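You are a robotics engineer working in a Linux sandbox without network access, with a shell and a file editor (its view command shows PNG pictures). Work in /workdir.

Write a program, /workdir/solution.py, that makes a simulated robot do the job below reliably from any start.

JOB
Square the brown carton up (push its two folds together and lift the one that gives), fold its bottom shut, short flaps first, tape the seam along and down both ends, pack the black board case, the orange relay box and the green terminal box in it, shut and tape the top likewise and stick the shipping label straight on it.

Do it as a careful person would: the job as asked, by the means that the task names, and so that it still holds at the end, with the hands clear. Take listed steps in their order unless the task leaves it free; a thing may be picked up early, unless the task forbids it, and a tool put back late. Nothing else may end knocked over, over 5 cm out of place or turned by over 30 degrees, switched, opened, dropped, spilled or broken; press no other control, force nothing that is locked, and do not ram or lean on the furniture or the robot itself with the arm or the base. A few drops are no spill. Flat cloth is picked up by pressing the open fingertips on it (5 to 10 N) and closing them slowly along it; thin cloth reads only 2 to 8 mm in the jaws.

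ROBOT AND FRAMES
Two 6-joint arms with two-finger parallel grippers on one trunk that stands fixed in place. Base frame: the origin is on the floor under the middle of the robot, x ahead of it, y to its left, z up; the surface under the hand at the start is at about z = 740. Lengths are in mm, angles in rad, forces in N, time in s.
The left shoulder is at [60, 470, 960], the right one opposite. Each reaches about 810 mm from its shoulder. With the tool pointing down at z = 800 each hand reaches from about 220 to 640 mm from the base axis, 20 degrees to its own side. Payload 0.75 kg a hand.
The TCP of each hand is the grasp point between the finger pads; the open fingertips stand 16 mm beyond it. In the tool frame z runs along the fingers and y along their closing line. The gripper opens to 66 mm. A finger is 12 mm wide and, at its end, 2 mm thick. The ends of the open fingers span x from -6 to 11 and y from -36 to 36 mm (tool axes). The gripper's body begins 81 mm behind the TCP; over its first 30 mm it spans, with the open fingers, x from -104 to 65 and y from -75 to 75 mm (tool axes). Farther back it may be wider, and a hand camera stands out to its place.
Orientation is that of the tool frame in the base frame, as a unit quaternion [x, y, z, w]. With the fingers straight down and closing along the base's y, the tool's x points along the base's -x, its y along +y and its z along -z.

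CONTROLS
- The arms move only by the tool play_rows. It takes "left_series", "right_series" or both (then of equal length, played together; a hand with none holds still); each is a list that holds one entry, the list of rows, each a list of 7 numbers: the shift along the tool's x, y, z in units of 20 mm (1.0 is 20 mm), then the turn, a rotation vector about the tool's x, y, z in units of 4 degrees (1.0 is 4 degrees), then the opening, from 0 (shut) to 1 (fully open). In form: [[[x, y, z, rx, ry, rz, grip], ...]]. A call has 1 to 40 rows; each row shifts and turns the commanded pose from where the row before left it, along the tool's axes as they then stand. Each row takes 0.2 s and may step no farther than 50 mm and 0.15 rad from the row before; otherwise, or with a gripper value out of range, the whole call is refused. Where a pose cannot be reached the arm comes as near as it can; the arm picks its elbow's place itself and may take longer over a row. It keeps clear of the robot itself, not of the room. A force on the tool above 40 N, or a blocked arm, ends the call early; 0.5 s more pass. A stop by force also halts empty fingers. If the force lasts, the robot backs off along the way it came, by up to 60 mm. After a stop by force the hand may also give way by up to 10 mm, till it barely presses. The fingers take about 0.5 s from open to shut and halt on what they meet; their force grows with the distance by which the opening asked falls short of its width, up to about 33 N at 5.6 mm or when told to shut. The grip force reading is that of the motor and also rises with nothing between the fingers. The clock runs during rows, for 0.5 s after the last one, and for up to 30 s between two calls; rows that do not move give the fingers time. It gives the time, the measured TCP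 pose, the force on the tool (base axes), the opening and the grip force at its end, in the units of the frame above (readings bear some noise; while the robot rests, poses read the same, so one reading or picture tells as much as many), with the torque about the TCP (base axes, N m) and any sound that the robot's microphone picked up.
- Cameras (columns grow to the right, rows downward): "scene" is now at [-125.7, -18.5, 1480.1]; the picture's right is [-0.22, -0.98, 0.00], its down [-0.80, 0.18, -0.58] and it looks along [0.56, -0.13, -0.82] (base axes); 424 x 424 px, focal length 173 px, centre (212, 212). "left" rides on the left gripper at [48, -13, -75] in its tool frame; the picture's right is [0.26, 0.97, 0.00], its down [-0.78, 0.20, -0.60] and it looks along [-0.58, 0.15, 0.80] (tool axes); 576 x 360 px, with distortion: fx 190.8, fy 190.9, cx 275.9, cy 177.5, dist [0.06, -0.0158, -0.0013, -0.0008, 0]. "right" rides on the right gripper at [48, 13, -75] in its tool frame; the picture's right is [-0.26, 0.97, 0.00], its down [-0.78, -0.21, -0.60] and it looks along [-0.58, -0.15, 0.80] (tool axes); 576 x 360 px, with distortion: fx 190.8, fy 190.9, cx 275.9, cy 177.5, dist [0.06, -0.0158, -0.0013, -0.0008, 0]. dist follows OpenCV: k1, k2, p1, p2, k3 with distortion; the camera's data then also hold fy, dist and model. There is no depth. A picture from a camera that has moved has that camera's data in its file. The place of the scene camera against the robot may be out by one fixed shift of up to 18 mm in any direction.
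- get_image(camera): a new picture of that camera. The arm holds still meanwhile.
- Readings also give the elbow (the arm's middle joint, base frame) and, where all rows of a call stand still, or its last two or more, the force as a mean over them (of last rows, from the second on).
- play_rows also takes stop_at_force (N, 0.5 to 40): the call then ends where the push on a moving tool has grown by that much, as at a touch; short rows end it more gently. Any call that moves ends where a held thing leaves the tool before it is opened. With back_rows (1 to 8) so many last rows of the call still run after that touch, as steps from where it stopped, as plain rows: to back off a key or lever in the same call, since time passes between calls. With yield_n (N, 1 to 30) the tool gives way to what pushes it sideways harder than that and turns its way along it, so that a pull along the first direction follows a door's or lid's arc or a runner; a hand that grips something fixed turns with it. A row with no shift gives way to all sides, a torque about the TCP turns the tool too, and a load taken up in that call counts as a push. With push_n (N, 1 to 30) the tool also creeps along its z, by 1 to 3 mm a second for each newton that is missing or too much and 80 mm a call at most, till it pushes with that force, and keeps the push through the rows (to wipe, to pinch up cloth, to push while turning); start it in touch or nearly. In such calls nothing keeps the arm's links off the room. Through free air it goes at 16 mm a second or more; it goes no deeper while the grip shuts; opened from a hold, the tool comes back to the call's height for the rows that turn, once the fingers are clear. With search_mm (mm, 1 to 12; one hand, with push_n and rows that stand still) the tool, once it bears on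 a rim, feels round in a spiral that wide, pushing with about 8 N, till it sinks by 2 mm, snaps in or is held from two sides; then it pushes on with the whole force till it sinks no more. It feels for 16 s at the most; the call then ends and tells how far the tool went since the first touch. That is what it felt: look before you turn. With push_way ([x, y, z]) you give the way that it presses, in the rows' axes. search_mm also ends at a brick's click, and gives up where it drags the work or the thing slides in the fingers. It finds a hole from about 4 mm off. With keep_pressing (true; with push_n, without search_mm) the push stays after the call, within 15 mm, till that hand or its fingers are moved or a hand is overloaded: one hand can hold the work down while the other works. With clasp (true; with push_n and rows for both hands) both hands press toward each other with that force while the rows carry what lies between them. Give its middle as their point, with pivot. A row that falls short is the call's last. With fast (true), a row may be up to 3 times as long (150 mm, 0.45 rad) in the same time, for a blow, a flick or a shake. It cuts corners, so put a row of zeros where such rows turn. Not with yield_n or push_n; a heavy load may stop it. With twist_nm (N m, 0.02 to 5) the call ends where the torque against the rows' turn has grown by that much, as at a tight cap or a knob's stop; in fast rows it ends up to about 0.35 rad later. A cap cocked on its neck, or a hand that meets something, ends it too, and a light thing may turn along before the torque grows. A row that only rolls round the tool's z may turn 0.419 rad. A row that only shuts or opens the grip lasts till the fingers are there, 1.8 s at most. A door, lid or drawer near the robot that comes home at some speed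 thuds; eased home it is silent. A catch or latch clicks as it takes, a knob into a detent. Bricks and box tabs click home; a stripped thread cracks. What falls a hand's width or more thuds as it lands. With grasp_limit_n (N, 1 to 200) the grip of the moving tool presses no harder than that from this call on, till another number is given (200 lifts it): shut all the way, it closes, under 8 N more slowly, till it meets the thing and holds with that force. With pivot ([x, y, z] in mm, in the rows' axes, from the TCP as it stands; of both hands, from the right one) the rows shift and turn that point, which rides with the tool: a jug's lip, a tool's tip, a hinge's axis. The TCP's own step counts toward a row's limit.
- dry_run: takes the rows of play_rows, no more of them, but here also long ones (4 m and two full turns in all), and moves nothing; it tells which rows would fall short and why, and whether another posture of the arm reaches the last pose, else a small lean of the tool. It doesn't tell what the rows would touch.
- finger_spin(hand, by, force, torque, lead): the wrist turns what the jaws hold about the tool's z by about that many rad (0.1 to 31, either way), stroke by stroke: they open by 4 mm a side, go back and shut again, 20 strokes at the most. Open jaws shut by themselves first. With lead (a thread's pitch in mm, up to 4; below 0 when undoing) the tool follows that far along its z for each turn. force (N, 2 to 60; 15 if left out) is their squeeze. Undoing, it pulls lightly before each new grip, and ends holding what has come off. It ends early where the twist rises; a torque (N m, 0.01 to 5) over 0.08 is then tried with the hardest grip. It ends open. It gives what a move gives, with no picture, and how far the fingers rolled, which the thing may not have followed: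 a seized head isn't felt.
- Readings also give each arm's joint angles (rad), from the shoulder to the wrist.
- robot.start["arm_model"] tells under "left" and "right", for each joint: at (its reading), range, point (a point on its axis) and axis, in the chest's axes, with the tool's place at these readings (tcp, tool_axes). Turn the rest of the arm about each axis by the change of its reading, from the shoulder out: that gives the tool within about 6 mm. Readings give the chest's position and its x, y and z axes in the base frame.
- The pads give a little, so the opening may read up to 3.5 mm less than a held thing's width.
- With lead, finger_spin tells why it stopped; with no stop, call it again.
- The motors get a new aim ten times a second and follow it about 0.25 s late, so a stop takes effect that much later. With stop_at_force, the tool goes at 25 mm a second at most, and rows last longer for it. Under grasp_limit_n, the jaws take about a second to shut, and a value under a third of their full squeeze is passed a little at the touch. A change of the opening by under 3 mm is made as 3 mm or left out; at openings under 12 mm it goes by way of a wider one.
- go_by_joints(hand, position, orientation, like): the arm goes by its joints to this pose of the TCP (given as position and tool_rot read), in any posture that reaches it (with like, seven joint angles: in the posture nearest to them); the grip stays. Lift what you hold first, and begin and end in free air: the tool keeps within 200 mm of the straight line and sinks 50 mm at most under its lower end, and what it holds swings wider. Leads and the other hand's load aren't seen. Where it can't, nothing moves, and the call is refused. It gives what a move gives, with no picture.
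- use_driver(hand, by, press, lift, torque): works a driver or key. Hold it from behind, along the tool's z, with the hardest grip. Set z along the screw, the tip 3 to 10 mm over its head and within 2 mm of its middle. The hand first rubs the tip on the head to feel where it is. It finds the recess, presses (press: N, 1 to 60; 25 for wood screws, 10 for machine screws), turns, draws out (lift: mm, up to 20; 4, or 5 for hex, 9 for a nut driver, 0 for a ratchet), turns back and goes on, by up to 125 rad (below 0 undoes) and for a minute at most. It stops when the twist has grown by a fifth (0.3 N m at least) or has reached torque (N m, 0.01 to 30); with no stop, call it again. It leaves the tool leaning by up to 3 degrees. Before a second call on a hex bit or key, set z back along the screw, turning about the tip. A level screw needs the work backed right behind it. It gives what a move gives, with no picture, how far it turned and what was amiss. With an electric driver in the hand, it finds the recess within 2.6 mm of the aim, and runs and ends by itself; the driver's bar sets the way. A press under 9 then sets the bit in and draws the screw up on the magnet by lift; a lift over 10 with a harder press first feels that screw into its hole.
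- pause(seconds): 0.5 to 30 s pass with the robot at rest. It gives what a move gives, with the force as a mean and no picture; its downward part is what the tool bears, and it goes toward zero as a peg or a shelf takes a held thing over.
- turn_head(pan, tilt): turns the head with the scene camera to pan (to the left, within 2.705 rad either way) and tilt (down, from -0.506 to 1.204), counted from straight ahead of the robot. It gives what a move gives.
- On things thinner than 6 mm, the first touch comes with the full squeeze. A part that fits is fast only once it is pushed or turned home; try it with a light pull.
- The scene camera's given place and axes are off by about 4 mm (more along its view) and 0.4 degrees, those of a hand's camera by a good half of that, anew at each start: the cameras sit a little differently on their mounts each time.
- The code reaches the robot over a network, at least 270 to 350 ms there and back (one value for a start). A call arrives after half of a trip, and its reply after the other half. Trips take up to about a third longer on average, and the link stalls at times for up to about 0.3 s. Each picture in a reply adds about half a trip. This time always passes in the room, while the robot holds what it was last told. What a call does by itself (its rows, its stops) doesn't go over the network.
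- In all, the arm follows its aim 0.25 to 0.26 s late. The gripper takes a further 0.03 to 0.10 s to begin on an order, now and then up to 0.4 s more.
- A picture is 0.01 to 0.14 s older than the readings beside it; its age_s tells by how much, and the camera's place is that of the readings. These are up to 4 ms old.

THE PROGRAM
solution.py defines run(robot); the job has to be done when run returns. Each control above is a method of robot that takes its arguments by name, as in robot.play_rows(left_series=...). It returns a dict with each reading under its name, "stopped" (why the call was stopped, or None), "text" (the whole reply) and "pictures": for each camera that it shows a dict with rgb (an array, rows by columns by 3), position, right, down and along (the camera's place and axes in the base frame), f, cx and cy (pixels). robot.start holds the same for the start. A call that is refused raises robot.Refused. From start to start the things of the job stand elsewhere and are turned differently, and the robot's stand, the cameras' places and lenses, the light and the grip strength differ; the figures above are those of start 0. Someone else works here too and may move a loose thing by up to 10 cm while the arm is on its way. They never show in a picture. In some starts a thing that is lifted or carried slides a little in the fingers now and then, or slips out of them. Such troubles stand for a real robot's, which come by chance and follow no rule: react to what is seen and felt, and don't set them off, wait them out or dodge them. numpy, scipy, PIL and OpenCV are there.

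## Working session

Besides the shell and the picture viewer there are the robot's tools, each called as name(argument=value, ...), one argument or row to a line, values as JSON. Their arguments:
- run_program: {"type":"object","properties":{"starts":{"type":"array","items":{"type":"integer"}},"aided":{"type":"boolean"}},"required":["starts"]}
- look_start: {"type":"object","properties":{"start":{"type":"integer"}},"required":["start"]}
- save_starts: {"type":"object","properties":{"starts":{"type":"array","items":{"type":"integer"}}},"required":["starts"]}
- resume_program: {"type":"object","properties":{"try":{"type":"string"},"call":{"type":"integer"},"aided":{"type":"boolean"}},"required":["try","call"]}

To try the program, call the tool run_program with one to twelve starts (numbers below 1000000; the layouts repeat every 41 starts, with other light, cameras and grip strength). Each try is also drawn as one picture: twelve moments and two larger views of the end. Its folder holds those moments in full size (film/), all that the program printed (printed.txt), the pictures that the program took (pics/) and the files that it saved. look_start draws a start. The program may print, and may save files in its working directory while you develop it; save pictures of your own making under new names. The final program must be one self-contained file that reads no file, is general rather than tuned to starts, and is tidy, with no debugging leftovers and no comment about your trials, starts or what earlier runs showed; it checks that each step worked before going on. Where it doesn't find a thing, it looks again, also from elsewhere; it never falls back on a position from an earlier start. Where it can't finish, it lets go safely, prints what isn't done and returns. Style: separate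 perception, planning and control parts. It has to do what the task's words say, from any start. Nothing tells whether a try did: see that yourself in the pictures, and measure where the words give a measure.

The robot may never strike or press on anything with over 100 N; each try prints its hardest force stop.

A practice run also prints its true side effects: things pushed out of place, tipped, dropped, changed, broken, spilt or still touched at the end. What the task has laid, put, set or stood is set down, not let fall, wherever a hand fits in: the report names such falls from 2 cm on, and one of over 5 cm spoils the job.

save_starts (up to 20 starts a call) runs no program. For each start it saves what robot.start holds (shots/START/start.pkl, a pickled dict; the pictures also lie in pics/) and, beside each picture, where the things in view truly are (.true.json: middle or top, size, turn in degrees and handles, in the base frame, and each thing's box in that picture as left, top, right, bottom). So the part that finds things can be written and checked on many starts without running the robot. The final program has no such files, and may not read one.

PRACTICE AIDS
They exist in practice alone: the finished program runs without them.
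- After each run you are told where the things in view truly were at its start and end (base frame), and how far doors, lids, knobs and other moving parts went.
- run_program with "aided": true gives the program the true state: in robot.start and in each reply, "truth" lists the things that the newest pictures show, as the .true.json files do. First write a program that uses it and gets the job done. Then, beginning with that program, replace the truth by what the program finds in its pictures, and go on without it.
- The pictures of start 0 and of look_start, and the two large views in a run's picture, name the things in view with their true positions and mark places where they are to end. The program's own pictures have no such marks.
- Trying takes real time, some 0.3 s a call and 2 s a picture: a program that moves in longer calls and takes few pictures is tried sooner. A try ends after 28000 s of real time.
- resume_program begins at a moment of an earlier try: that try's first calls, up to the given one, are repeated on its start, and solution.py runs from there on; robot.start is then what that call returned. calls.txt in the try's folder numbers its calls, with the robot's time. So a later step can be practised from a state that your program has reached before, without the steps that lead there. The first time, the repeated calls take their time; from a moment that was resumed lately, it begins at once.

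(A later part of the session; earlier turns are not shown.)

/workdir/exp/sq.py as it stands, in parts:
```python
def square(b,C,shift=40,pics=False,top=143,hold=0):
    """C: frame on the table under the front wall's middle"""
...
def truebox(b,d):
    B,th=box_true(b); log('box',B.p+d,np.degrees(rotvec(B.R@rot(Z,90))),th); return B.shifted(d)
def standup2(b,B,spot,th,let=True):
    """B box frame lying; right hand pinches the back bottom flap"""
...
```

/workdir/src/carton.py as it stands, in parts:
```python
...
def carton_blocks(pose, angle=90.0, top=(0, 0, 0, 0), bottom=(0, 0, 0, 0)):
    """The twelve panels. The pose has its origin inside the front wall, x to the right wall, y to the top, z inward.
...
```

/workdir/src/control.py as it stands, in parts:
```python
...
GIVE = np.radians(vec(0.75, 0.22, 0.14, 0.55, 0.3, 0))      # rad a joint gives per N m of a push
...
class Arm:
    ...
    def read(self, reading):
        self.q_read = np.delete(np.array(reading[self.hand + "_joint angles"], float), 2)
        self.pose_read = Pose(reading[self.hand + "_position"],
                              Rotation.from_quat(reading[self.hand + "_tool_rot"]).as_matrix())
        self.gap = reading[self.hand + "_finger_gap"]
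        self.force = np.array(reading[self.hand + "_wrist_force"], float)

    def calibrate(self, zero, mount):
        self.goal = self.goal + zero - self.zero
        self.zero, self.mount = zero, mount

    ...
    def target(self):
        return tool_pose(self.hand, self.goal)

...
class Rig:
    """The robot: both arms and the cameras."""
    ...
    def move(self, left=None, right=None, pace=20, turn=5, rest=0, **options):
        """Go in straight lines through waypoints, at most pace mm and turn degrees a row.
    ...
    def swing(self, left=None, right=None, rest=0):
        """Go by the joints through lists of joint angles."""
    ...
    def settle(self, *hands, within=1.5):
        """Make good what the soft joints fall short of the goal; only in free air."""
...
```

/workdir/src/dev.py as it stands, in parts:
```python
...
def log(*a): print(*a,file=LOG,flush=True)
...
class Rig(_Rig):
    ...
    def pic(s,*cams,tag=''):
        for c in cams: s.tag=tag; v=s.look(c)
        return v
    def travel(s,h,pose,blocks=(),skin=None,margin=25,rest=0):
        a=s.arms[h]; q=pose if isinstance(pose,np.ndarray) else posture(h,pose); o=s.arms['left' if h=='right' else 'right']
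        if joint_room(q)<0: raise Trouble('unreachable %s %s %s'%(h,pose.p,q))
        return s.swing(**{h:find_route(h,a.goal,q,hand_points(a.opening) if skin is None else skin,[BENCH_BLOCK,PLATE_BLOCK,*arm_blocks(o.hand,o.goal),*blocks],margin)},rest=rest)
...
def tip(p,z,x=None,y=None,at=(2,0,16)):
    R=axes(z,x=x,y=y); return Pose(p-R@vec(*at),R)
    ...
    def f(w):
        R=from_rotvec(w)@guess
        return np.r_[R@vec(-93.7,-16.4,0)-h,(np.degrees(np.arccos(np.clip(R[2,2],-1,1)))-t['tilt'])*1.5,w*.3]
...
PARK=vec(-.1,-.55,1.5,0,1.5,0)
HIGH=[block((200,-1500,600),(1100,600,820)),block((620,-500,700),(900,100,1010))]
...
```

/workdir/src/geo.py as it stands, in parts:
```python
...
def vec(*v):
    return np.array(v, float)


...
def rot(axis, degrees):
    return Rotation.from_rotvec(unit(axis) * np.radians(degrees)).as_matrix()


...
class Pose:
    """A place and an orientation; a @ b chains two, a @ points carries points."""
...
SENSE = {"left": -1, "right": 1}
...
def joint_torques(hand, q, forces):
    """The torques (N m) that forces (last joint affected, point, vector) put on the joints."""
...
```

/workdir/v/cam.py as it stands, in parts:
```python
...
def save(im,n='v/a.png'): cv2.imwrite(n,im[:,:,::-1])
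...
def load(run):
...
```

View /workdir/runs/024_start17/film.png

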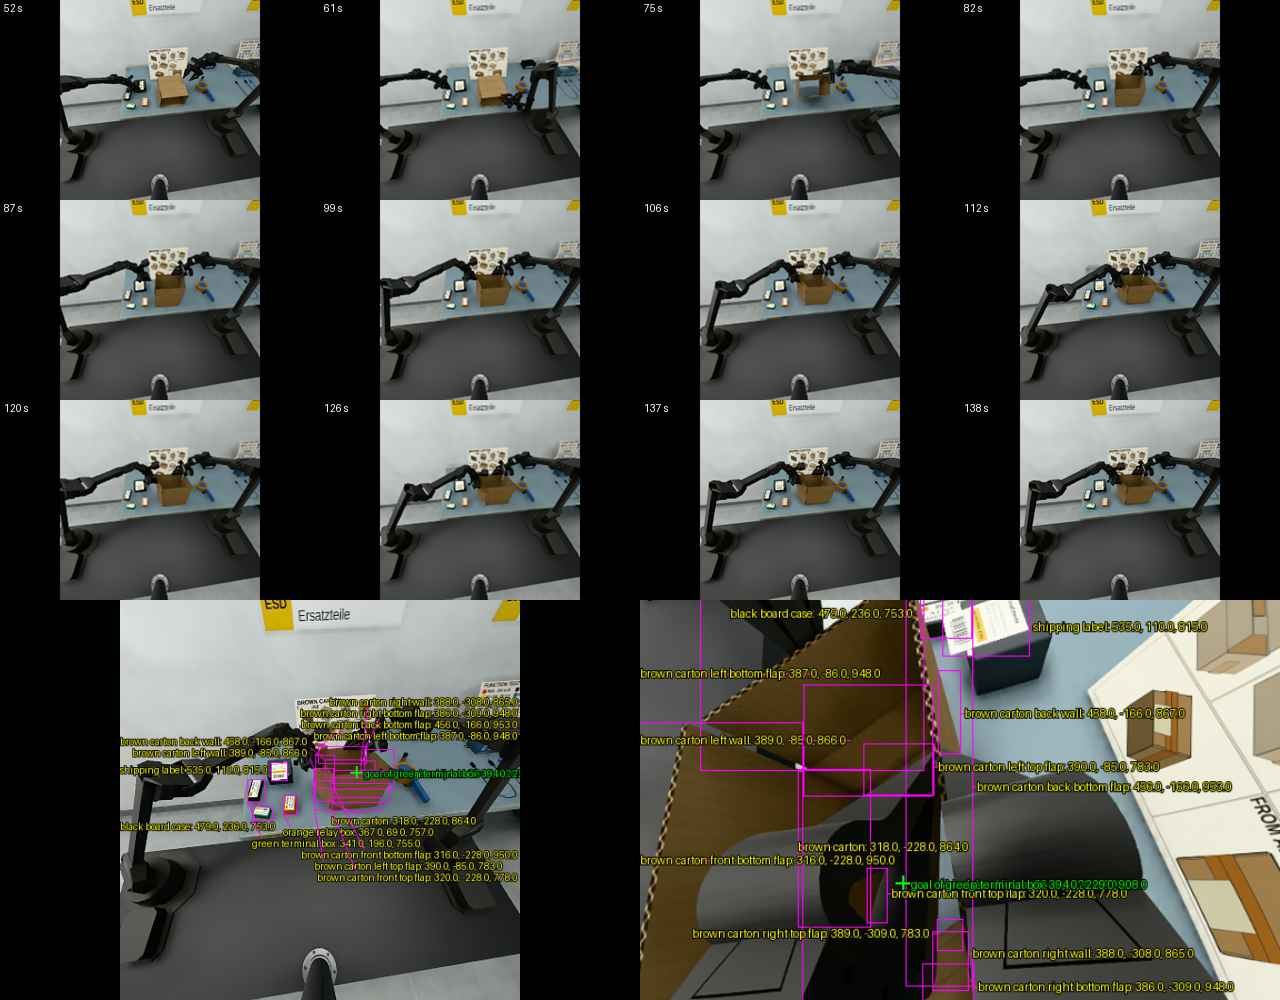

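```bash
cd /workdir && cat > exp/e16.py <<'E'
exec(open('/workdir/exp/sq.py').read())
def run(robot):
    b=Rig(robot); p=calibrate(b); b.swing(left=[PARK],right=[PARK])
    d=np.r_[p[:2]-b.T['brown carton']['centre'][:2],0]; s17=p[0]>400
    square(b,Pose((*p[:2],740),rot(Z,p[2])),pics=True,top=143 if s17 else 135,hold=0 if s17 else 3)
    B=truebox(b,d); standup2(b,B,(375,-140,-90),85,False); B=truebox(b,d)
    c=B.p+44.4*Z+B.R[:,0]*9; c[2]=908.4
    def T(h,phi,r,off):
        n=-SENSE[h]*B.R[:,0]; a=np.radians(phi); t=np.radians(np.interp(phi,[0,90,130],[45,20,5]))
        u=n*np.sin(a)+Z*np.cos(a); w=-n*np.cos(a)+Z*np.sin(a)
        return tip(c+off*B.R[:,2]-n*111.6+r*u+w*6,n*np.sin(t)-Z*np.cos(t),x=-n),0
    h='left'
    b.travel(h,T(h,-25,65,55)[0],carton_blocks(B@Pose((0,0,-75)))+HIGH); b.move(left=0); b.settle(h)
    for x in ((0,65,55),(10,65,55),(20,65,55),(30,65,55),(45,62,50),(60,60,45),(75,55,35),(90,45,20)): b.move(left=T(h,*x),pace=6)
    b.pic('scene')
    for x in ((75,50,20),(60,55,20),(45,60,20),(20,60,20),(60,50,10),(90,35,0),(105,30,0),(120,28,0),(135,28,0),(150,28,0)): b.move(left=T(h,*x),pace=6)
    b.pic('scene')
    for x in ((120,28,0),(100,35,0),(75,50,0),(45,60,0)): b.move(left=T(h,*x),pace=6)
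    b.pic('scene','left')
E
./mk exp/e16.py 022_start17 33
```

```text
20:23:19
```

resume_program(
  try="022_start17",
  call=33,
  aided=true,
)

```text
start 17: the program crashed; ended at 98 s after 7 calls; force stops 0; side effects: sp carton left bottom is still touched; sp carton back bottom is still touched; picture: runs/025_start17/film.png
truly, at the start (base frame, mm): brown carton middle [425.0, -135.0, 742.0], turned -90.0 degrees; black board case middle [479.0, 236.0, 753.0], turned 173.0 degrees; brown carton inside top [383.0, -135.0, 818.0], turned -90.0 degrees; orange relay box middle [367.0, 69.0, 757.0], turned 174.0 degrees; green terminal box middle [341.0, 196.0, 755.0], turned 75.0 degrees; shipping label middle [535.0, 110.0, 815.0], turned -90.0 degrees; brown carton back bottom flap middle [339.0, -285.0, 751.0], turned to 0.0 degrees (shut 90.0, open 0.0); brown carton front bottom flap middle [339.0, -135.0, 742.0], turned to 0.0 degrees (shut 90.0, open 0.0); brown carton back wall middle [425.0, -285.0, 751.0], turned to 178.0 degrees (shut 90.0, open 0.0); brown carton left bottom flap middle [343.0, -100.0, 748.0], turned to 0.0 degrees (shut 90.0, open 0.0); brown carton left wall middle [425.0, -100.0, 748.0], turned to 2.0 degrees (shut 90.0, open 0.0); brown carton back top flap middle [511.0, -285.0, 751.0], turned to 0.0 degrees (shut 90.0, open 0.0); brown carton front top flap middle [511.0, -135.0, 742.0], turned to 0.0 degrees (shut 90.0, open 0.0); brown carton left top flap middle [507.0, -100.0, 748.0], turned to 0.0 degrees (shut 90.0, open 0.0); label feeder middle [561.0, 110.0, 777.0], turned -90.0 degrees; blue tape gun middle [449.0, -533.0, 769.0], turned 5.0 degrees
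truly, at the end (base frame, mm): brown carton middle [309.0, -148.0, 864.0], turned -92.0 degrees; black board case middle [479.0, 236.0, 753.0], turned 173.0 degrees; brown carton inside top [386.0, -150.0, 906.0], turned -92.0 degrees; orange relay box middle [367.0, 69.0, 757.0], turned 174.0 degrees; green terminal box middle [341.0, 196.0, 755.0], turned 75.0 degrees; shipping label middle [535.0, 110.0, 815.0], turned -90.0 degrees; brown carton back bottom flap middle [460.0, -174.0, 951.0], turned to 0.7 degrees (shut 90.0, open 0.0); brown carton left bottom flap middle [386.0, -60.0, 945.0], turned to 16.9 degrees (shut 90.0, open 0.0); brown carton right bottom flap middle [381.0, -273.0, 947.0], turned to -0.0 degrees (shut 90.0, open 0.0); brown carton left wall middle [388.0, -49.0, 864.0], turned to 81.7 degrees (shut 90.0, open 0.0); brown carton back wall middle [461.0, -174.0, 864.0], turned to 98.3 degrees (shut 90.0, open 0.0); brown carton front bottom flap middle [309.0, -148.0, 950.0], turned to 0.1 degrees (shut 90.0, open 0.0); brown carton right wall middle [382.0, -273.0, 864.0], turned to 81.7 degrees (shut 90.0, open 0.0); brown carton left top flap middle [388.0, -49.0, 782.0], turned to 0.0 degrees (shut 90.0, open 0.0); brown carton back top flap middle [460.0, -174.0, 778.0], turned to 0.5 degrees (shut 90.0, open 0.0); brown carton right top flap middle [381.0, -273.0, 782.0], turned to -0.0 degrees (shut 90.0, open 0.0)
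truly, parts that move: brown carton back bottom flap turns from 90 (shut) to 0 (open) degrees: 0 at the start, 0 to 0.7 on the way, 0.7 at the end; brown carton front bottom flap turns from 90 (shut) to 0 (open) degrees: 0 at the start, 0 to 0.1 on the way, 0.1 at the end; brown carton back wall turns from 90 (shut) to 0 (open) degrees: 178 at the start, 96.5 to 178 on the way, 98.3 at the end; brown carton left bottom flap turns from 90 (shut) to 0 (open) degrees: 0 at the start, 0 to 16.9 on the way, 16.9 at the end; brown carton left wall turns from 90 (shut) to 0 (open) degrees: 2 at the start, 2 to 83.5 on the way, 81.7 at the end; brown carton back top flap turns from 90 (shut) to 0 (open) degrees: 0 at the start, 0 to 0.5 on the way, 0.5 at the end; brown carton front top flap turns from 90 (shut) to 0 (open) degrees: 0 at the start, 0 to 0.3 on the way, 0.3 at the end; brown carton left top flap turns from 90 (shut) to 0 (open) degrees: 0 at the start, 0 to 0 on the way, 0 at the end
Traceback (most recent call last):
  File "solution.py", line 884, in run
    def run(robot): _run(Replay(robot,'022_start17',33))
                    ~~~~^^^^^^^^^^^^^^^^^^^^^^^^^^^^^^^^
  File "solution.py", line 876, in run
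    for x in ((0,65,55),(10,65,55),(20,65,55),(30,65,55),(45,62,50),(60,60,45),(75,55,35),(90,45,20)): b.move(left=T(h,*x),pace=6)
                                                                                                       ~~~~~~^^^^^^^^^^^^^^^^^^^^^
  File "solution.py", line 342, in move
    raise Trouble("the %s arm cannot reach %s" % (hand, pose.p.round()))
<run_path>.Trouble: the left arm cannot reach [423. -85. 961.]
```

```bash
cd /workdir && ./lg 33 | cut -c1-200
```

```text
20:24:19
runs/025_start17
#33 R(453 -184 990) e(2 0 9)1 F(9 3 1) g2.4  Lw=83.5 Rw=83.5 |carton (302 -136 868) y-91 t90 
box [ 376.5 -143.1  867.6] [ 2.7 90.   0.9] 83.5
#34 L(435 1 984) e(1 0 1)0 F(-7 8 -0)  Lw=83.1 Rw=83.1 |carton (302 -135 868) y-91 t90 
#35 L(434 0 983) e(-0 -1 -0)0 F(-6 6 -0)  Lw=83.0 Rw=83.0 
#36 L(435 -27 992) e(1 -1 1)0 F(-12 11 -3)  Lw=82.8 Rw=82.8 
#37 L(439 -36 991) e(5 2 0)1 F(-12 13 -3)  LB=5 Lw=82.7 Rw=82.7 |carton (302 -136 867) y-91 t90 
#38 L(443 -44 990) e(10 6 1)1 F(-12 16 -3)  LB=10 Lw=82.7 Rw=82.7 |carton (303 -138 867) y-91 t90 
#39 L(448 -51 987) e(15 10 2)2 F(-14 19 -3)  LB=12 Lw=82.7 Rw=82.7 |carton (306 -141 867) y-92 t90 
#40 L(449 -62 976) e(21 13 2)2 F(-7 13 -0)  LB=17 Lw=81.7 Rw=81.7 |carton (309 -148 864) y-92 t90 
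```

```bash
cd /workdir && cat >> src/dev.py <<'E'
def felt(a):
    """force the arm exerts, from the joints' give"""
    J=np.array([joint_torques(a.hand,a.goal,[(5,a.target@(12*Z),e)]) for e in np.eye(3)]).T
    A=GIVE[:,None]*J; w=1/np.array([.1,.2,.2,.3,.3,1])
    return a.push+np.linalg.lstsq(A*w[:,None],(a.goal-a.q)*w,rcond=None)[0]
E
cat > exp/e16.py <<'E'
exec(open('/workdir/exp/sq.py').read())
def run(robot):
    b=Rig(robot); p=calibrate(b); b.swing(left=[PARK],right=[PARK])
    d=np.r_[p[:2]-b.T['brown carton']['centre'][:2],0]; s17=p[0]>400
    square(b,Pose((*p[:2],740),rot(Z,p[2])),pics=True,top=143 if s17 else 135,hold=0 if s17 else 3)
    B=truebox(b,d); standup2(b,B,(375,-140,-90),85,False); B=truebox(b,d)
    c=B.p+44.4*Z+B.R[:,0]*9; c[2]=908.4
    def T(h,phi,r,off):
        n=-SENSE[h]*B.R[:,0]; a=np.radians(phi); t=np.radians(np.interp(phi,[0,90,130],[45,28,20]))
        u=n*np.sin(a)+Z*np.cos(a); w=-n*np.cos(a)+Z*np.sin(a)
        return tip(c+off*B.R[:,2]-n*111.6+r*u+w*6,n*np.sin(t)-Z*np.cos(t)+.3*X,x=-n),w
    h='left'
    b.travel(h,T(h,-25,65,55)[0],carton_blocks(B@Pose((0,0,-75)))+HIGH); b.move(left=0); b.settle(h)
    F=0; R0=b.right.pose
    def go(xs):
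        nonlocal F
        for x in xs:
            P,w=T(h,*x); b.move(left=(P,-F*w),right=(F*w*vec(1,1,0)-4*Z),pace=6); f=felt(b.left); F=max(0,-f@w); log('   ',x,'F',f,'R',felt(b.right),'M %.2f'%(F*x[1]/1000))
    go(((0,65,55),(10,65,55),(20,65,55),(25,65,55),(30,65,55),(37,63,52),(45,62,50),(52,62,50),(60,60,45),(75,55,35),(90,50,20)))
    b.pic('scene')
    go(((80,50,20),(70,55,20),(60,55,20),(45,60,20),(30,60,20),(60,50,10),(90,35,0),(105,30,0),(120,28,0),(135,28,0),(150,28,0)))
    b.pic('scene')
    go(((120,28,0),(100,35,0),(75,50,0),(45,60,0)))
    b.pic('scene','left')
E
./mk exp/e16.py 022_start17 33
```

```text
20:25:52
```

resume_program(
  try="022_start17",
  call=33,
  aided=true,
)

```text
start 17: the program ran to its end; ended at 140 s after 32 calls; force stops 0; side effects: sp carton left bottom is still touched; sp carton back bottom is still touched; picture: runs/026_start17/film.png
truly, at the start (base frame, mm): brown carton middle [425.0, -135.0, 742.0], turned -90.0 degrees; black board case middle [479.0, 236.0, 753.0], turned 173.0 degrees; brown carton inside top [383.0, -135.0, 818.0], turned -90.0 degrees; orange relay box middle [367.0, 69.0, 757.0], turned 174.0 degrees; green terminal box middle [341.0, 196.0, 755.0], turned 75.0 degrees; shipping label middle [535.0, 110.0, 815.0], turned -90.0 degrees; brown carton back bottom flap middle [339.0, -285.0, 751.0], turned to 0.0 degrees (shut 90.0, open 0.0); brown carton front bottom flap middle [339.0, -135.0, 742.0], turned to 0.0 degrees (shut 90.0, open 0.0); brown carton back wall middle [425.0, -285.0, 751.0], turned to 178.0 degrees (shut 90.0, open 0.0); brown carton left bottom flap middle [343.0, -100.0, 748.0], turned to 0.0 degrees (shut 90.0, open 0.0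); brown carton left wall middle [425.0, -100.0, 748.0], turned to 2.0 degrees (shut 90.0, open 0.0); brown carton back top flap middle [511.0, -285.0, 751.0], turned to 0.0 degrees (shut 90.0, open 0.0); brown carton front top flap middle [511.0, -135.0, 742.0], turned to 0.0 degrees (shut 90.0, open 0.0); brown carton left top flap middle [507.0, -100.0, 748.0], turned to 0.0 degrees (shut 90.0, open 0.0); label feeder middle [561.0, 110.0, 777.0], turned -90.0 degrees; blue tape gun middle [449.0, -533.0, 769.0], turned 5.0 degrees
truly, at the end (base frame, mm): brown carton middle [278.0, -165.0, 866.0], turned -83.0 degrees; black board case middle [479.0, 236.0, 753.0], turned 173.0 degrees; brown carton inside top [354.0, -154.0, 908.0], turned -83.0 degrees; orange relay box middle [367.0, 69.0, 757.0], turned 174.0 degrees; green terminal box middle [341.0, 196.0, 755.0], turned 75.0 degrees; shipping label middle [535.0, 110.0, 815.0], turned -90.0 degrees; brown carton left bottom flap middle [345.0, -75.0, 921.0], turned to 71.9 degrees (shut 90.0, open 0.0); brown carton back bottom flap middle [429.0, -137.0, 952.0], turned to 0.0 degrees (shut 90.0, open 0.0); brown carton front bottom flap middle [277.0, -163.0, 952.0], turned to 0.1 degrees (shut 90.0, open 0.0); brown carton left wall middle [339.0, -41.0, 864.0], turned to 92.5 degrees (shut 90.0, open 0.0); brown carton right bottom flap middle [367.0, -261.0, 951.0], turned to -0.0 degrees (shut 90.0, open 0.0); brown carton back wall middle [429.0, -138.0, 866.0], turned to 87.5 degrees (shut 90.0, open 0.0); brown carton right wall middle [368.0, -262.0, 868.0], turned to 92.5 degrees (shut 90.0, open 0.0); brown carton left top flap middle [340.0, -43.0, 781.0], turned to 0.7 degrees (shut 90.0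, open 0.0); brown carton front top flap middle [274.0, -167.0, 780.0], turned to -5.9 degrees (shut 90.0, open 0.0); brown carton back top flap middle [429.0, -140.0, 780.0], turned to 0.5 degrees (shut 90.0, open 0.0)
truly, parts that move: brown carton back bottom flap turns from 90 (shut) to 0 (open) degrees: 0 at the start, -1.3 to 2.7 on the way, 0 at the end; brown carton front bottom flap turns from 90 (shut) to 0 (open) degrees: 0 at the start, -13 to 0.1 on the way, 0.1 at the end; brown carton back wall turns from 90 (shut) to 0 (open) degrees: 178 at the start, 87.5 to 178 on the way, 87.5 at the end; brown carton left bottom flap turns from 90 (shut) to 0 (open) degrees: 0 at the start, 0 to 71.9 on the way, 71.9 at the end; brown carton left wall turns from 90 (shut) to 0 (open) degrees: 2 at the start, 2 to 92.5 on the way, 92.5 at the end; brown carton back top flap turns from 90 (shut) to 0 (open) degrees: 0 at the start, -2.4 to 5.9 on the way, 0.5 at the end; brown carton front top flap turns from 90 (shut) to 0 (open) degrees: 0 at the start, -21.8 to 3.5 on the way, -5.9 at the end; brown carton left top flap turns from 90 (shut) to 0 (open) degrees: 0 at the start, 0 to 3.1 on the way, 0.7 at the end
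```

```bash
cd /workdir && ./lg 34 | cut -c1-200
```

```text
20:27:35
runs/026_start17
#34 L(430 -0 983) e(1 -1 1)1 F(-7 10 -1)  Lw=83.0 Rw=83.0 |carton (302 -135 868) y-91 t90 
#35 L(430 -0 983) e(1 -1 1)1 F(-6 9 -2)  Lw=83.0 Rw=83.0 
#36 L(430 -26 990) e(1 0 0)0 F(-9 10 -2) R(451 -183 990) e(-0 1 9)2 F(3 3 3) g2.4  Lw=82.5 Rw=82.5 |carton (301 -135 867) y-91 t90 
    (0, 65, 55) F [-1.   1.5  0.4] R [  4.8   3.2 -13.6] M 0.00
#37 L(434 -35 991) e(5 4 1)0 F(-8 12 -2) R(451 -183 990) e(-1 1 9)2 F(3 2 2) g2.4  LB=4 Lw=82.2 Rw=82.2 
    (10, 65, 55) F [-1.4 -0.1 -0.2] R [  5.8   4.  -13.3] M 0.01
#38 L(439 -43 988) e(11 7 0)1 F(-8 14 -2) R(451 -184 989) e(-1 0 8)2 F(5 1 4) g2.4  LB=10 Lw=82.1 Rw=82.1 |carton (301 -135 867) y-90 t90 
    (20, 65, 55) F [-3.8  1.3  0.3] R [  6.4   4.6 -13.2] M 0.00
#39 L(442 -46 987) e(13 9 1)2 F(-9 16 -2) R(452 -185 989) e(0 -1 8)2 F(2 -0 2) g2.4  LB=13 Lw=82.1 Rw=82.1 |carton (302 -136 867) y-90 t90 
    (25, 65, 55) F [-2.7 -1.2 -0.3] R [  6.2   4.9 -13.2] M 0.08
#40 L(441 -52 984) e(13 9 -0)1 F(-8 16 -1) R(452 -185 989) e(0 -1 8)1 F(5 -0 4) g2.4  LB=18 Lw=82.1 Rw=82.1 |carton (302 -137 867) y-91 t90 
    (30, 65, 55) F [-3.5 -0.7 -0.3] R [  6.2   5.9 -12.9] M 0.05
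#41 L(441 -57 980) e(16 10 1)2 F(-8 17 -2) R(452 -185 990) e(0 -1 9)2 F(5 -0 3) g2.4  LB=22 Lw=82.1 Rw=82.1 |carton (302 -138 866) y-90 t90 
    (37, 63, 52) F [-4.3  0.2 -0.5] R [  6.9   6.1 -13.9] M 0.01
#42 L(438 -65 976) e(15 9 3)1 F(-8 17 0) R(452 -189 987) e(1 -5 6)2 F(-2 -2 1) g2.4  LB=26 Lw=82.2 Rw=82.2 |carton (303 -145 864) y-90 t90 
    (45, 62, 50) F [-3.8  0.1 -1. ] R [ 10.6   9.7 -13.1] M 0.04
#43 L(437 -71 971) e(14 9 4)1 F(-8 17 1) R(452 -189 987) e(1 -5 6)2 F(2 -2 1) g2.4  LB=33 Lw=82.3 Rw=82.3 |carton (302 -145 864) y-90 t90 
    (52, 62, 50) F [-3.2 -1.  -2.4] R [ 10.6  10.  -13.1] M 0.16
#44 L(435 -76 968) e(17 8 8)2 F(-4 11 5) R(452 -189 987) e(1 -5 6)2 F(2 -2 3) g2.4  FB=-3 LB=38 Lw=82.3 Rw=82.3 
    (60, 60, 45) F [-8.9  6.8 -3.8] R [ 10.7  10.9 -13.1] M 0.00
#45 L(430 -77 959) e(22 9 14)3 F(-3 12 6) R(452 -189 987) e(1 -5 6)1 F(-4 -1 0) g2.4  FB=-4 LB=45 Lw=82.3 Rw=82.3 
    (75, 55, 35) F [-9.5  7.8 -4.7] R [ 11.3  10.1 -13.3] M 0.14
#46 L(421 -72 951) e(28 13 20)3 F(11 -6 7) R(451 -189 987) e(-0 -5 6)1 F(-3 -3 1) g2.4  FB=-6 LB=50 Lw=82.4 Rw=82.4 |carton (300 -145 864) y-90 t90 
    (90, 50, 20) F [ -5.5  -1.2 -12.1] R [ 12.7  11.2 -13.7] M 0.61
#47 pic scene 
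#48 L(418 -72 949) e(26 12 9)3 F(9 -3 10) R(451 -188 987) e(0 -4 6)1 F(3 -4 4) g2.7  FB=-6 FT=3 LB=51 Lw=82.4 Rw=82.4 |carton (299 -145 864) y-90 t90 
    (80, 50, 20) F [-10.8   6.7 -13.2] R [ 11.5  12.1 -13.4] M 0.60
#49 L(414 -72 947) e(22 12 -2)2 F(13 -8 8) R(450 -187 987) e(-1 -3 6)1 F(-2 -6 2) g2.7  BT=-2 FB=-6 FT=4 LB=54 Lw=83.0 Rw=83.0 |carton (297 -147 864) y-90 t90 
    (70, 55, 20) F [-7.7  0.3 -9. ] R [ 11.9  13.6 -13.6] M 0.47
#50 L(405 -72 950) e(12 7 -7)1 F(12 -12 2) R(447 -183 987) e(-4 1 6)2 F(-2 -3 1) g2.7  FB=-2 LB=53 Lw=85.2 Rw=85.2 |carton (294 -153 864) y-88 t90 
    (60, 55, 20) F [-6.2  1.1 -2.6] R [ 12.5  12.5 -13.5] M 0.10
#51 L(396 -72 971) e(3 -0 -0)0 F(9 -12 -2) R(447 -183 987) e(-4 1 7)2 F(-1 -0 -1) g2.7  LB=39 Lw=85.7 Rw=85.7 |carton (294 -154 864) y-88 t90 
    (45, 60, 20) F [-5.5  7.1  0.8] R [ 13.2  10.  -13.7] M 0.00
#52 L(394 -60 981) e(1 -2 1)0 F(9 -16 0) R(448 -184 987) e(-3 0 6)1 F(2 -0 0) g2.4  LB=29 Lw=85.8 Rw=85.8 |carton (297 -152 864) y-89 t90 
    (30, 60, 20) F [-5.4  8.8  1.3] R [ 11.6   8.  -13.3] M 0.00
#53 L(389 -73 960) e(7 1 5)1 F(-7 13 0) R(449 -185 987) e(-3 -1 6)1 F(1 -0 -0) g2.4  LB=46 Lw=85.8 Rw=85.8 
    (60, 50, 10) F [-5.   6.5 -0.6] R [ 12.    8.7 -13.2] M 0.00
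#54 L(384 -71 948) e(11 -1 16)2 F(-0 5 8) R(449 -185 987) e(-3 -1 6)1 F(0 0 0) g2.4  LB=55 Lw=85.8 Rw=85.8 
    (90, 35, 0) F [-9.4 12.8 -4.1] R [ 12.    8.7 -13.2] M 0.14
#55 L(384 -67 944) e(11 0 20)3 F(-4 12 15) R(449 -185 987) e(-3 -1 6)1 F(-2 2 0) g2.4  FB=-2 LB=56 Lw=85.7 Rw=85.7 
    (105, 30, 0) F [ -5.4   6.4 -12.4] R [ 12.    7.6 -13.2] M 0.40
#56 L(385 -62 940) e(12 2 22)4 F(-7 14 25) R(454 -193 987) e(3 -9 6)2 F(-2 4 1) g2.7  FB=-6 FT=-4 LB=51 Lw=82.5 Rw=82.5 |carton (304 -152 864) y-89 t90 
    (120, 28, 0) F [ -2.    4.9 -22.6] R [ 11.2   5.5 -13.8] M 0.60
#57 L(392 -53 931) e(18 8 20)7 F(-9 9 30) R(465 -210 987) e(14 -26 6)3 F(1 3 2) g2.7  BT=6 FB=-13 FT=-21 LB=31 Lw=77.1 Rw=77.1 |carton (320 -152 860) y-91 t89 
    (135, 28, 0) F [ -0.6   7.8 -26.1] R [  9.2   3.9 -14.6] M 0.65
#58 L(394 -47 932) e(20 9 26)8 F(4 -16 26) R(466 -212 986) e(14 -27 6)3 F(6 6 5) g2.7  BT=6 FB=-13 FT=-22 LB=30 LT=3 Lw=74.6 Rw=74.6 |carton (322 -146 860) y-91 t88 
    (150, 28, 0) F [  1.7   8.2 -27.1] R [ 10.    0.2 -14.4] M 0.55
#59 pic scene 
#60 L(396 -50 933) e(22 14 15)6 F(-4 5 18) R(465 -210 987) e(14 -26 6)4 F(-1 -1 3) g2.7  BT=6 FB=-12 FT=-22 LB=30 LT=3 Lw=75.7 Rw=75.7 |carton (321 -147 860) y-91 t88 
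    (120, 28, 0) F [  1.9  -4.  -27.5] R [  9.5   9.  -14.4] M 0.60
#61 L(395 -57 934) e(22 15 8)6 F(5 -1 25) R(464 -208 986) e(13 -24 6)3 F(-1 -5 1) g2.4  BT=3 FB=-11 FT=-22 LB=41 Lw=77.6 Rw=77.6 |carton (320 -148 860) y-92 t88 
    (100, 35, 0) F [  1.   -8.6 -27. ] R [  9.8  14.3 -14. ] M 0.87
#62 L(386 -71 940) e(13 10 -4)3 F(4 7 19) R(453 -190 988) e(2 -6 7)2 F(-2 -5 -0) g2.7  BB=3 FB=-10 FT=-16 LB=62 Lw=87.7 Rw=87.7 |carton (308 -154 862) y-93 t89 
    (75, 50, 0) F [  0.6 -14.2 -23.6] R [ 10.3  16.1 -14.1] M 1.34
#63 L(340 -89 945) e(-33 -18 -26)4 F(8 -11 2) R(430 -160 989) e(-21 25 8)5 F(5 -4 1) g3.1  FT=-6 LB=72 Lw=92.5 Rw=92.5 |carton (278 -165 866) y-83 t90 
    (45, 60, 0) F [-4.9  3.3 -2.9] R [ 14.9  16.8 -13.6] M 0.00
#64 pic scene 
#65 pic left 
```

```bash
cd /workdir && cat v/cam.py | head -30; python3 - <<'E'
import sys; sys.path.insert(0,'/workdir/v')
from cam import load
for r in ('006','007','008','009','010','011','012'):
    try:
        rec=load(r); print(r,[(i,x['cam'][0],x['tag']) for i,x in enumerate(rec)][:40])
    except Exception as e: print(r,e)
E
cat exp/e8.py; ls v
```

```text
import sys; sys.path.insert(0,'/workdir/src')
from geo import *
import pickle
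np.set_printoptions(precision=1,suppress=True,linewidth=200)
def campose(p): return Pose(p['position'],np.column_stack([p['right'],p['down'],p['along']]))
def K(p): return np.array([[p['f'],0,p['cx']],[0,p.get('fy',p['f']),p['cy']],[0,0,1.]])
def proj(p,P,C=None):
    C=C or campose(p); c=C.inv()@np.asarray(P,float).reshape(-1,3)
    return cv2.projectPoints(c,np.zeros(3),np.zeros(3),K(p),np.array(p.get('dist',np.zeros(5)),float))[0].reshape(-1,2)
def ortho(p,F,xr,yr,s,C=None):
    """resample picture on the plane z=0 of frame F; x to the right, y up"""
    xs=np.arange(xr[0],xr[1],1/s); ys=np.arange(yr[1],yr[0],-1/s); gx,gy=np.meshgrid(xs,ys)
    uv=proj(p,F@np.stack([gx,gy,0*gx],-1).reshape(-1,3),C).reshape(*gx.shape,2).astype(np.float32)
    return cv2.remap(p['rgb'],uv[...,0],uv[...,1],cv2.INTER_CUBIC)
def grid(im,xr,yr,s,st=20):
    im=im.copy(); o=im.copy()
    for x in range(-1000,1000,st):
        if xr[0]<=x<xr[1]: cv2.line(o,(int((x-xr[0])*s),0),(int((x-xr[0])*s),im.shape[0]),(255,0,0),1); cv2.putText(im,str(x),(int((x-xr[0])*s)+2,12),0,.4,(255,0,255),1)
        if yr[0]<x<=yr[1]: cv2.line(o,(0,int((yr[1]-x)*s)),(im.shape[1],int((yr[1]-x)*s)),(255,0,0),1); cv2.putText(im,str(x),(2,int((yr[1]-x)*s)-2),0,.4,(255,0,255),1)
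    return cv2.addWeighted(im,.7,o,.3,0)
def save(im,n='v/a.png'): cv2.imwrite(n,im[:,:,::-1])
import glob
def load(run):
    d=sorted(glob.glob('/workdir/runs/*'),key=lambda s:int(s.split('/')[-1].split('_')[0]))[-1] if run=='last' else sorted(glob.glob(f'/workdir/runs/{run}*'))[-1]
    out=[]
    try: return pickle.load(open(d+'/rec.pkl','rb'))
    except FileNotFoundError: f=open(d+'/recs.pkl','rb')
    try:
        while 1: out.append(pickle.load(f))
    except EOFError: return out
006 [(0, 'r', 'gun'), (1, 'r', 'gun'), (2, 'r', 'gun'), (3, 'r', 'gun'), (4, 'r', 'gun'), (5, 'r', 'gun'), (6, 'l', 'hand'), (7, 'l', 'hand'), (8, 'l', 'hand'), (9, 'r', 'shut'), (10, 'l', 'hand'), (11, 'l', 'hand')]
007 [(0, 'l', ''), (1, 'r', ''), (2, 'l', ''), (3, 'r', ''), (4, 's', ''), (5, 's', ''), (6, 's', ''), (7, 'l', ''), (8, 'r', ''), (9, 's', ''), (10, 's', ''), (11, 's', '')]
008 [(0, 's', ''), (1, 'r', ''), (2, 'l', ''), (3, 's', ''), (4, 'r', ''), (5, 'l', ''), (6, 's', ''), (7, 'r', ''), (8, 'l', ''), (9, 's', '')]
009 [(0, 'r', ''), (1, 'r', ''), (2, 'l', ''), (3, 's', ''), (4, 's', ''), (5, 'r', ''), (6, 'l', ''), (7, 's', '')]
010 [(0, 's', ''), (1, 'l', ''), (2, 'r', ''), (3, 's', ''), (4, 's', '')]
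011 [(0, 's', ''), (1, 'r', ''), (2, 'r', ''), (3, 'r', ''), (4, 'r', ''), (5, 'r', ''), (6, 'l', ''), (7, 's', ''), (8, 'r', ''), (9, 'l', ''), (10, 's', '')]
012 [(0, 'r', ''), (1, 'r', ''), (2, 's', ''), (3, 's', ''), (4, 'l', ''), (5, 'r', ''), (6, 'l', ''), (7, 'l', ''), (8, 's', ''), (9, 'l', ''), (10, 'l', ''), (11, 'l', ''), (12, 'l', ''), (13, 'l', ''), (14, 's', '')]
ROLLER=vec(141,-50,0)
def run(robot):
    b=Bot(robot)
    b.go(right=Pose([330,-440,950],axes(-Z,x=-X))); b.pic('right')
    t=b.T['blue tape gun']; G=Pose(t['centre'],rot(Z,t['yaw']))
    C=Pose([399,-81,740],rot(Z,-76))
    b.go(left=[(tip(C@vec(-60,-70,60),rot(C.R[:,1],-45)@-Z,x=-X),0),tip(C@vec(-60,-70,0),rot(C.R[:,1],-45)@-Z,x=-X)],step=30)
    R=G.R@axes(-Z,x=-X)
    P=Pose(G@vec(-46,-19,-12),R)
    b.go(right=[P.backed(120),(P.backed(60),.55)],step=40,quiet=True)
    b.go(right=P,step=10,hold=1)
    b.go(right=0.,hold=3); log(b.last['right_finger_force']); b.pic('right')
    for dz in (15,30,50):
        b.go(right=P.shifted(dz*Z),step=6,hold=2)
    H=b.meas('right').inv()@gun_true(b,G.R); log('in hand',H.p,np.degrees(rotvec(H.R@axes(-Z,x=-X).T)))
    H=Pose(P.inv()@G.p,P.R.T@G.R)
    def at(p,d,lam):
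        Rg=rot(np.cross(Z,d),lam)@axes(np.cross(-Z,-d),x=-Z)
        return Pose(p-Rg@ROLLER,Rg)@H.inv()
    d=unit(vec(-1,-.3,0))
    mid=P.shifted(60*Z); mid=mid.turned(rot(G.R[:,0],90),mid.p).shifted(50*Z)
    b.go(right=mid,step=10); b.pic('scene')
    s0=C@vec(110,80,11+12)
    b.go(right=at(s0+70*Z,d,45),step=20,hold=1); b.pic('scene'); b.pic('left'); b.pic('right')
    Hn=b.meas('right').inv()@gun_true(b,(b.cmd['right']@H).R); log('in hand',Hn.p,np.degrees(rotvec(Hn.R@H.R.T))); H=Hn
    def roller(): log('   roller',gun_true(b,(b.cmd['right']@H).R)@ROLLER,'T',b.last['right_ft_torque'])
    for z in (25,10,0,-6): b.go(right=at(s0+z*Z,d,45),step=6,hold=1); roller()
    b.pic('left')
    for s in (20,50,90,130):
        b.go(right=at(s0-6*Z+s*d,d,45),step=8,hold=1); roller()
    b.pic('left'); b.pic('scene')
    for z in (15,40): b.go(right=at(s0+z*Z+140*d,d,45),step=6,hold=1); roller()
    b.pic('left')
    for lam in (20,0,-20): b.go(right=at(s0+30*Z+150*d,d,lam),step=10,hold=1); roller(); b.pic('left')
    b.go(right=at(s0+50*Z+190*d,d,-20),step=10,hold=1); roller(); b.pic('left'); b.pic('scene')
a.png
b.png
c2.py
c3.py
c4.py
c5.py
cal_016_start17.pkl
cal_016_start34.pkl
cam.py
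fit0.py
fit1.py
kin_fit.py
lay.py
lib.py
mont.py
show.py
t4.py
t5.py
t6.py
t7.py
top.py
track.py
track2.py
track3.py
truth.py
```

```bash
cd /workdir && python3 - <<'E'
import sys; sys.path.insert(0,'/workdir/v')
from cam import *
rec=load('006')
ims=[]
for i in (0,1,2,3,4,5):
    im=rec[i]['pic']['rgb']; ims.append(im)
save(np.vstack([np.hstack(ims[:2]),np.hstack(ims[2:4]),np.hstack(ims[4:])]))
E
```

```text
(no output)
```

View /workdir/v/a.png

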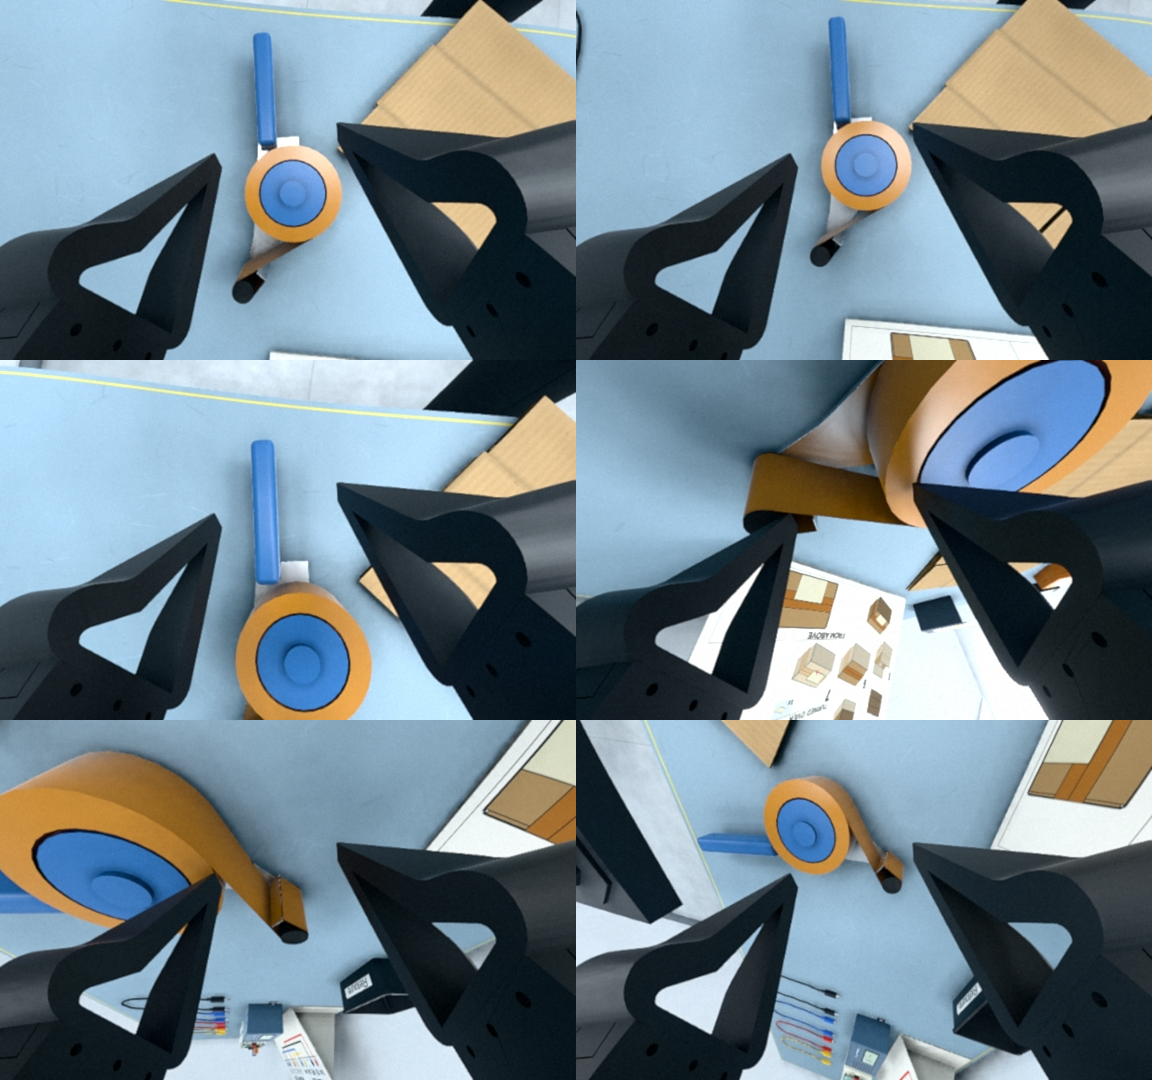

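```bash
cd /workdir && python3 - <<'E'
import sys; sys.path.insert(0,'/workdir/v')
from cam import *
rec=load('006')
def crop(i,x,y,w,h,k): 
    im=rec[i]['pic']['rgb'][y:y+h,x:x+w].astype(float)
    im=(255*(im/255)**.6).astype(np.uint8)
    return cv2.resize(im,None,fx=k,fy=k,interpolation=cv2.INTER_CUBIC)
a=crop(0,215,225,100,90,4); b=crop(4,220,135,100,90,4); c=crop(5,260,100,100,90,4)
d=crop(3,160,70,200,120,3); e=crop(1,215,195,100,90,4); 
save(np.vstack([np.hstack([a,b,c]),np.hstack([d,e,np.zeros((360,200,3),np.uint8)])]))
E
```

```text
(no output)
```

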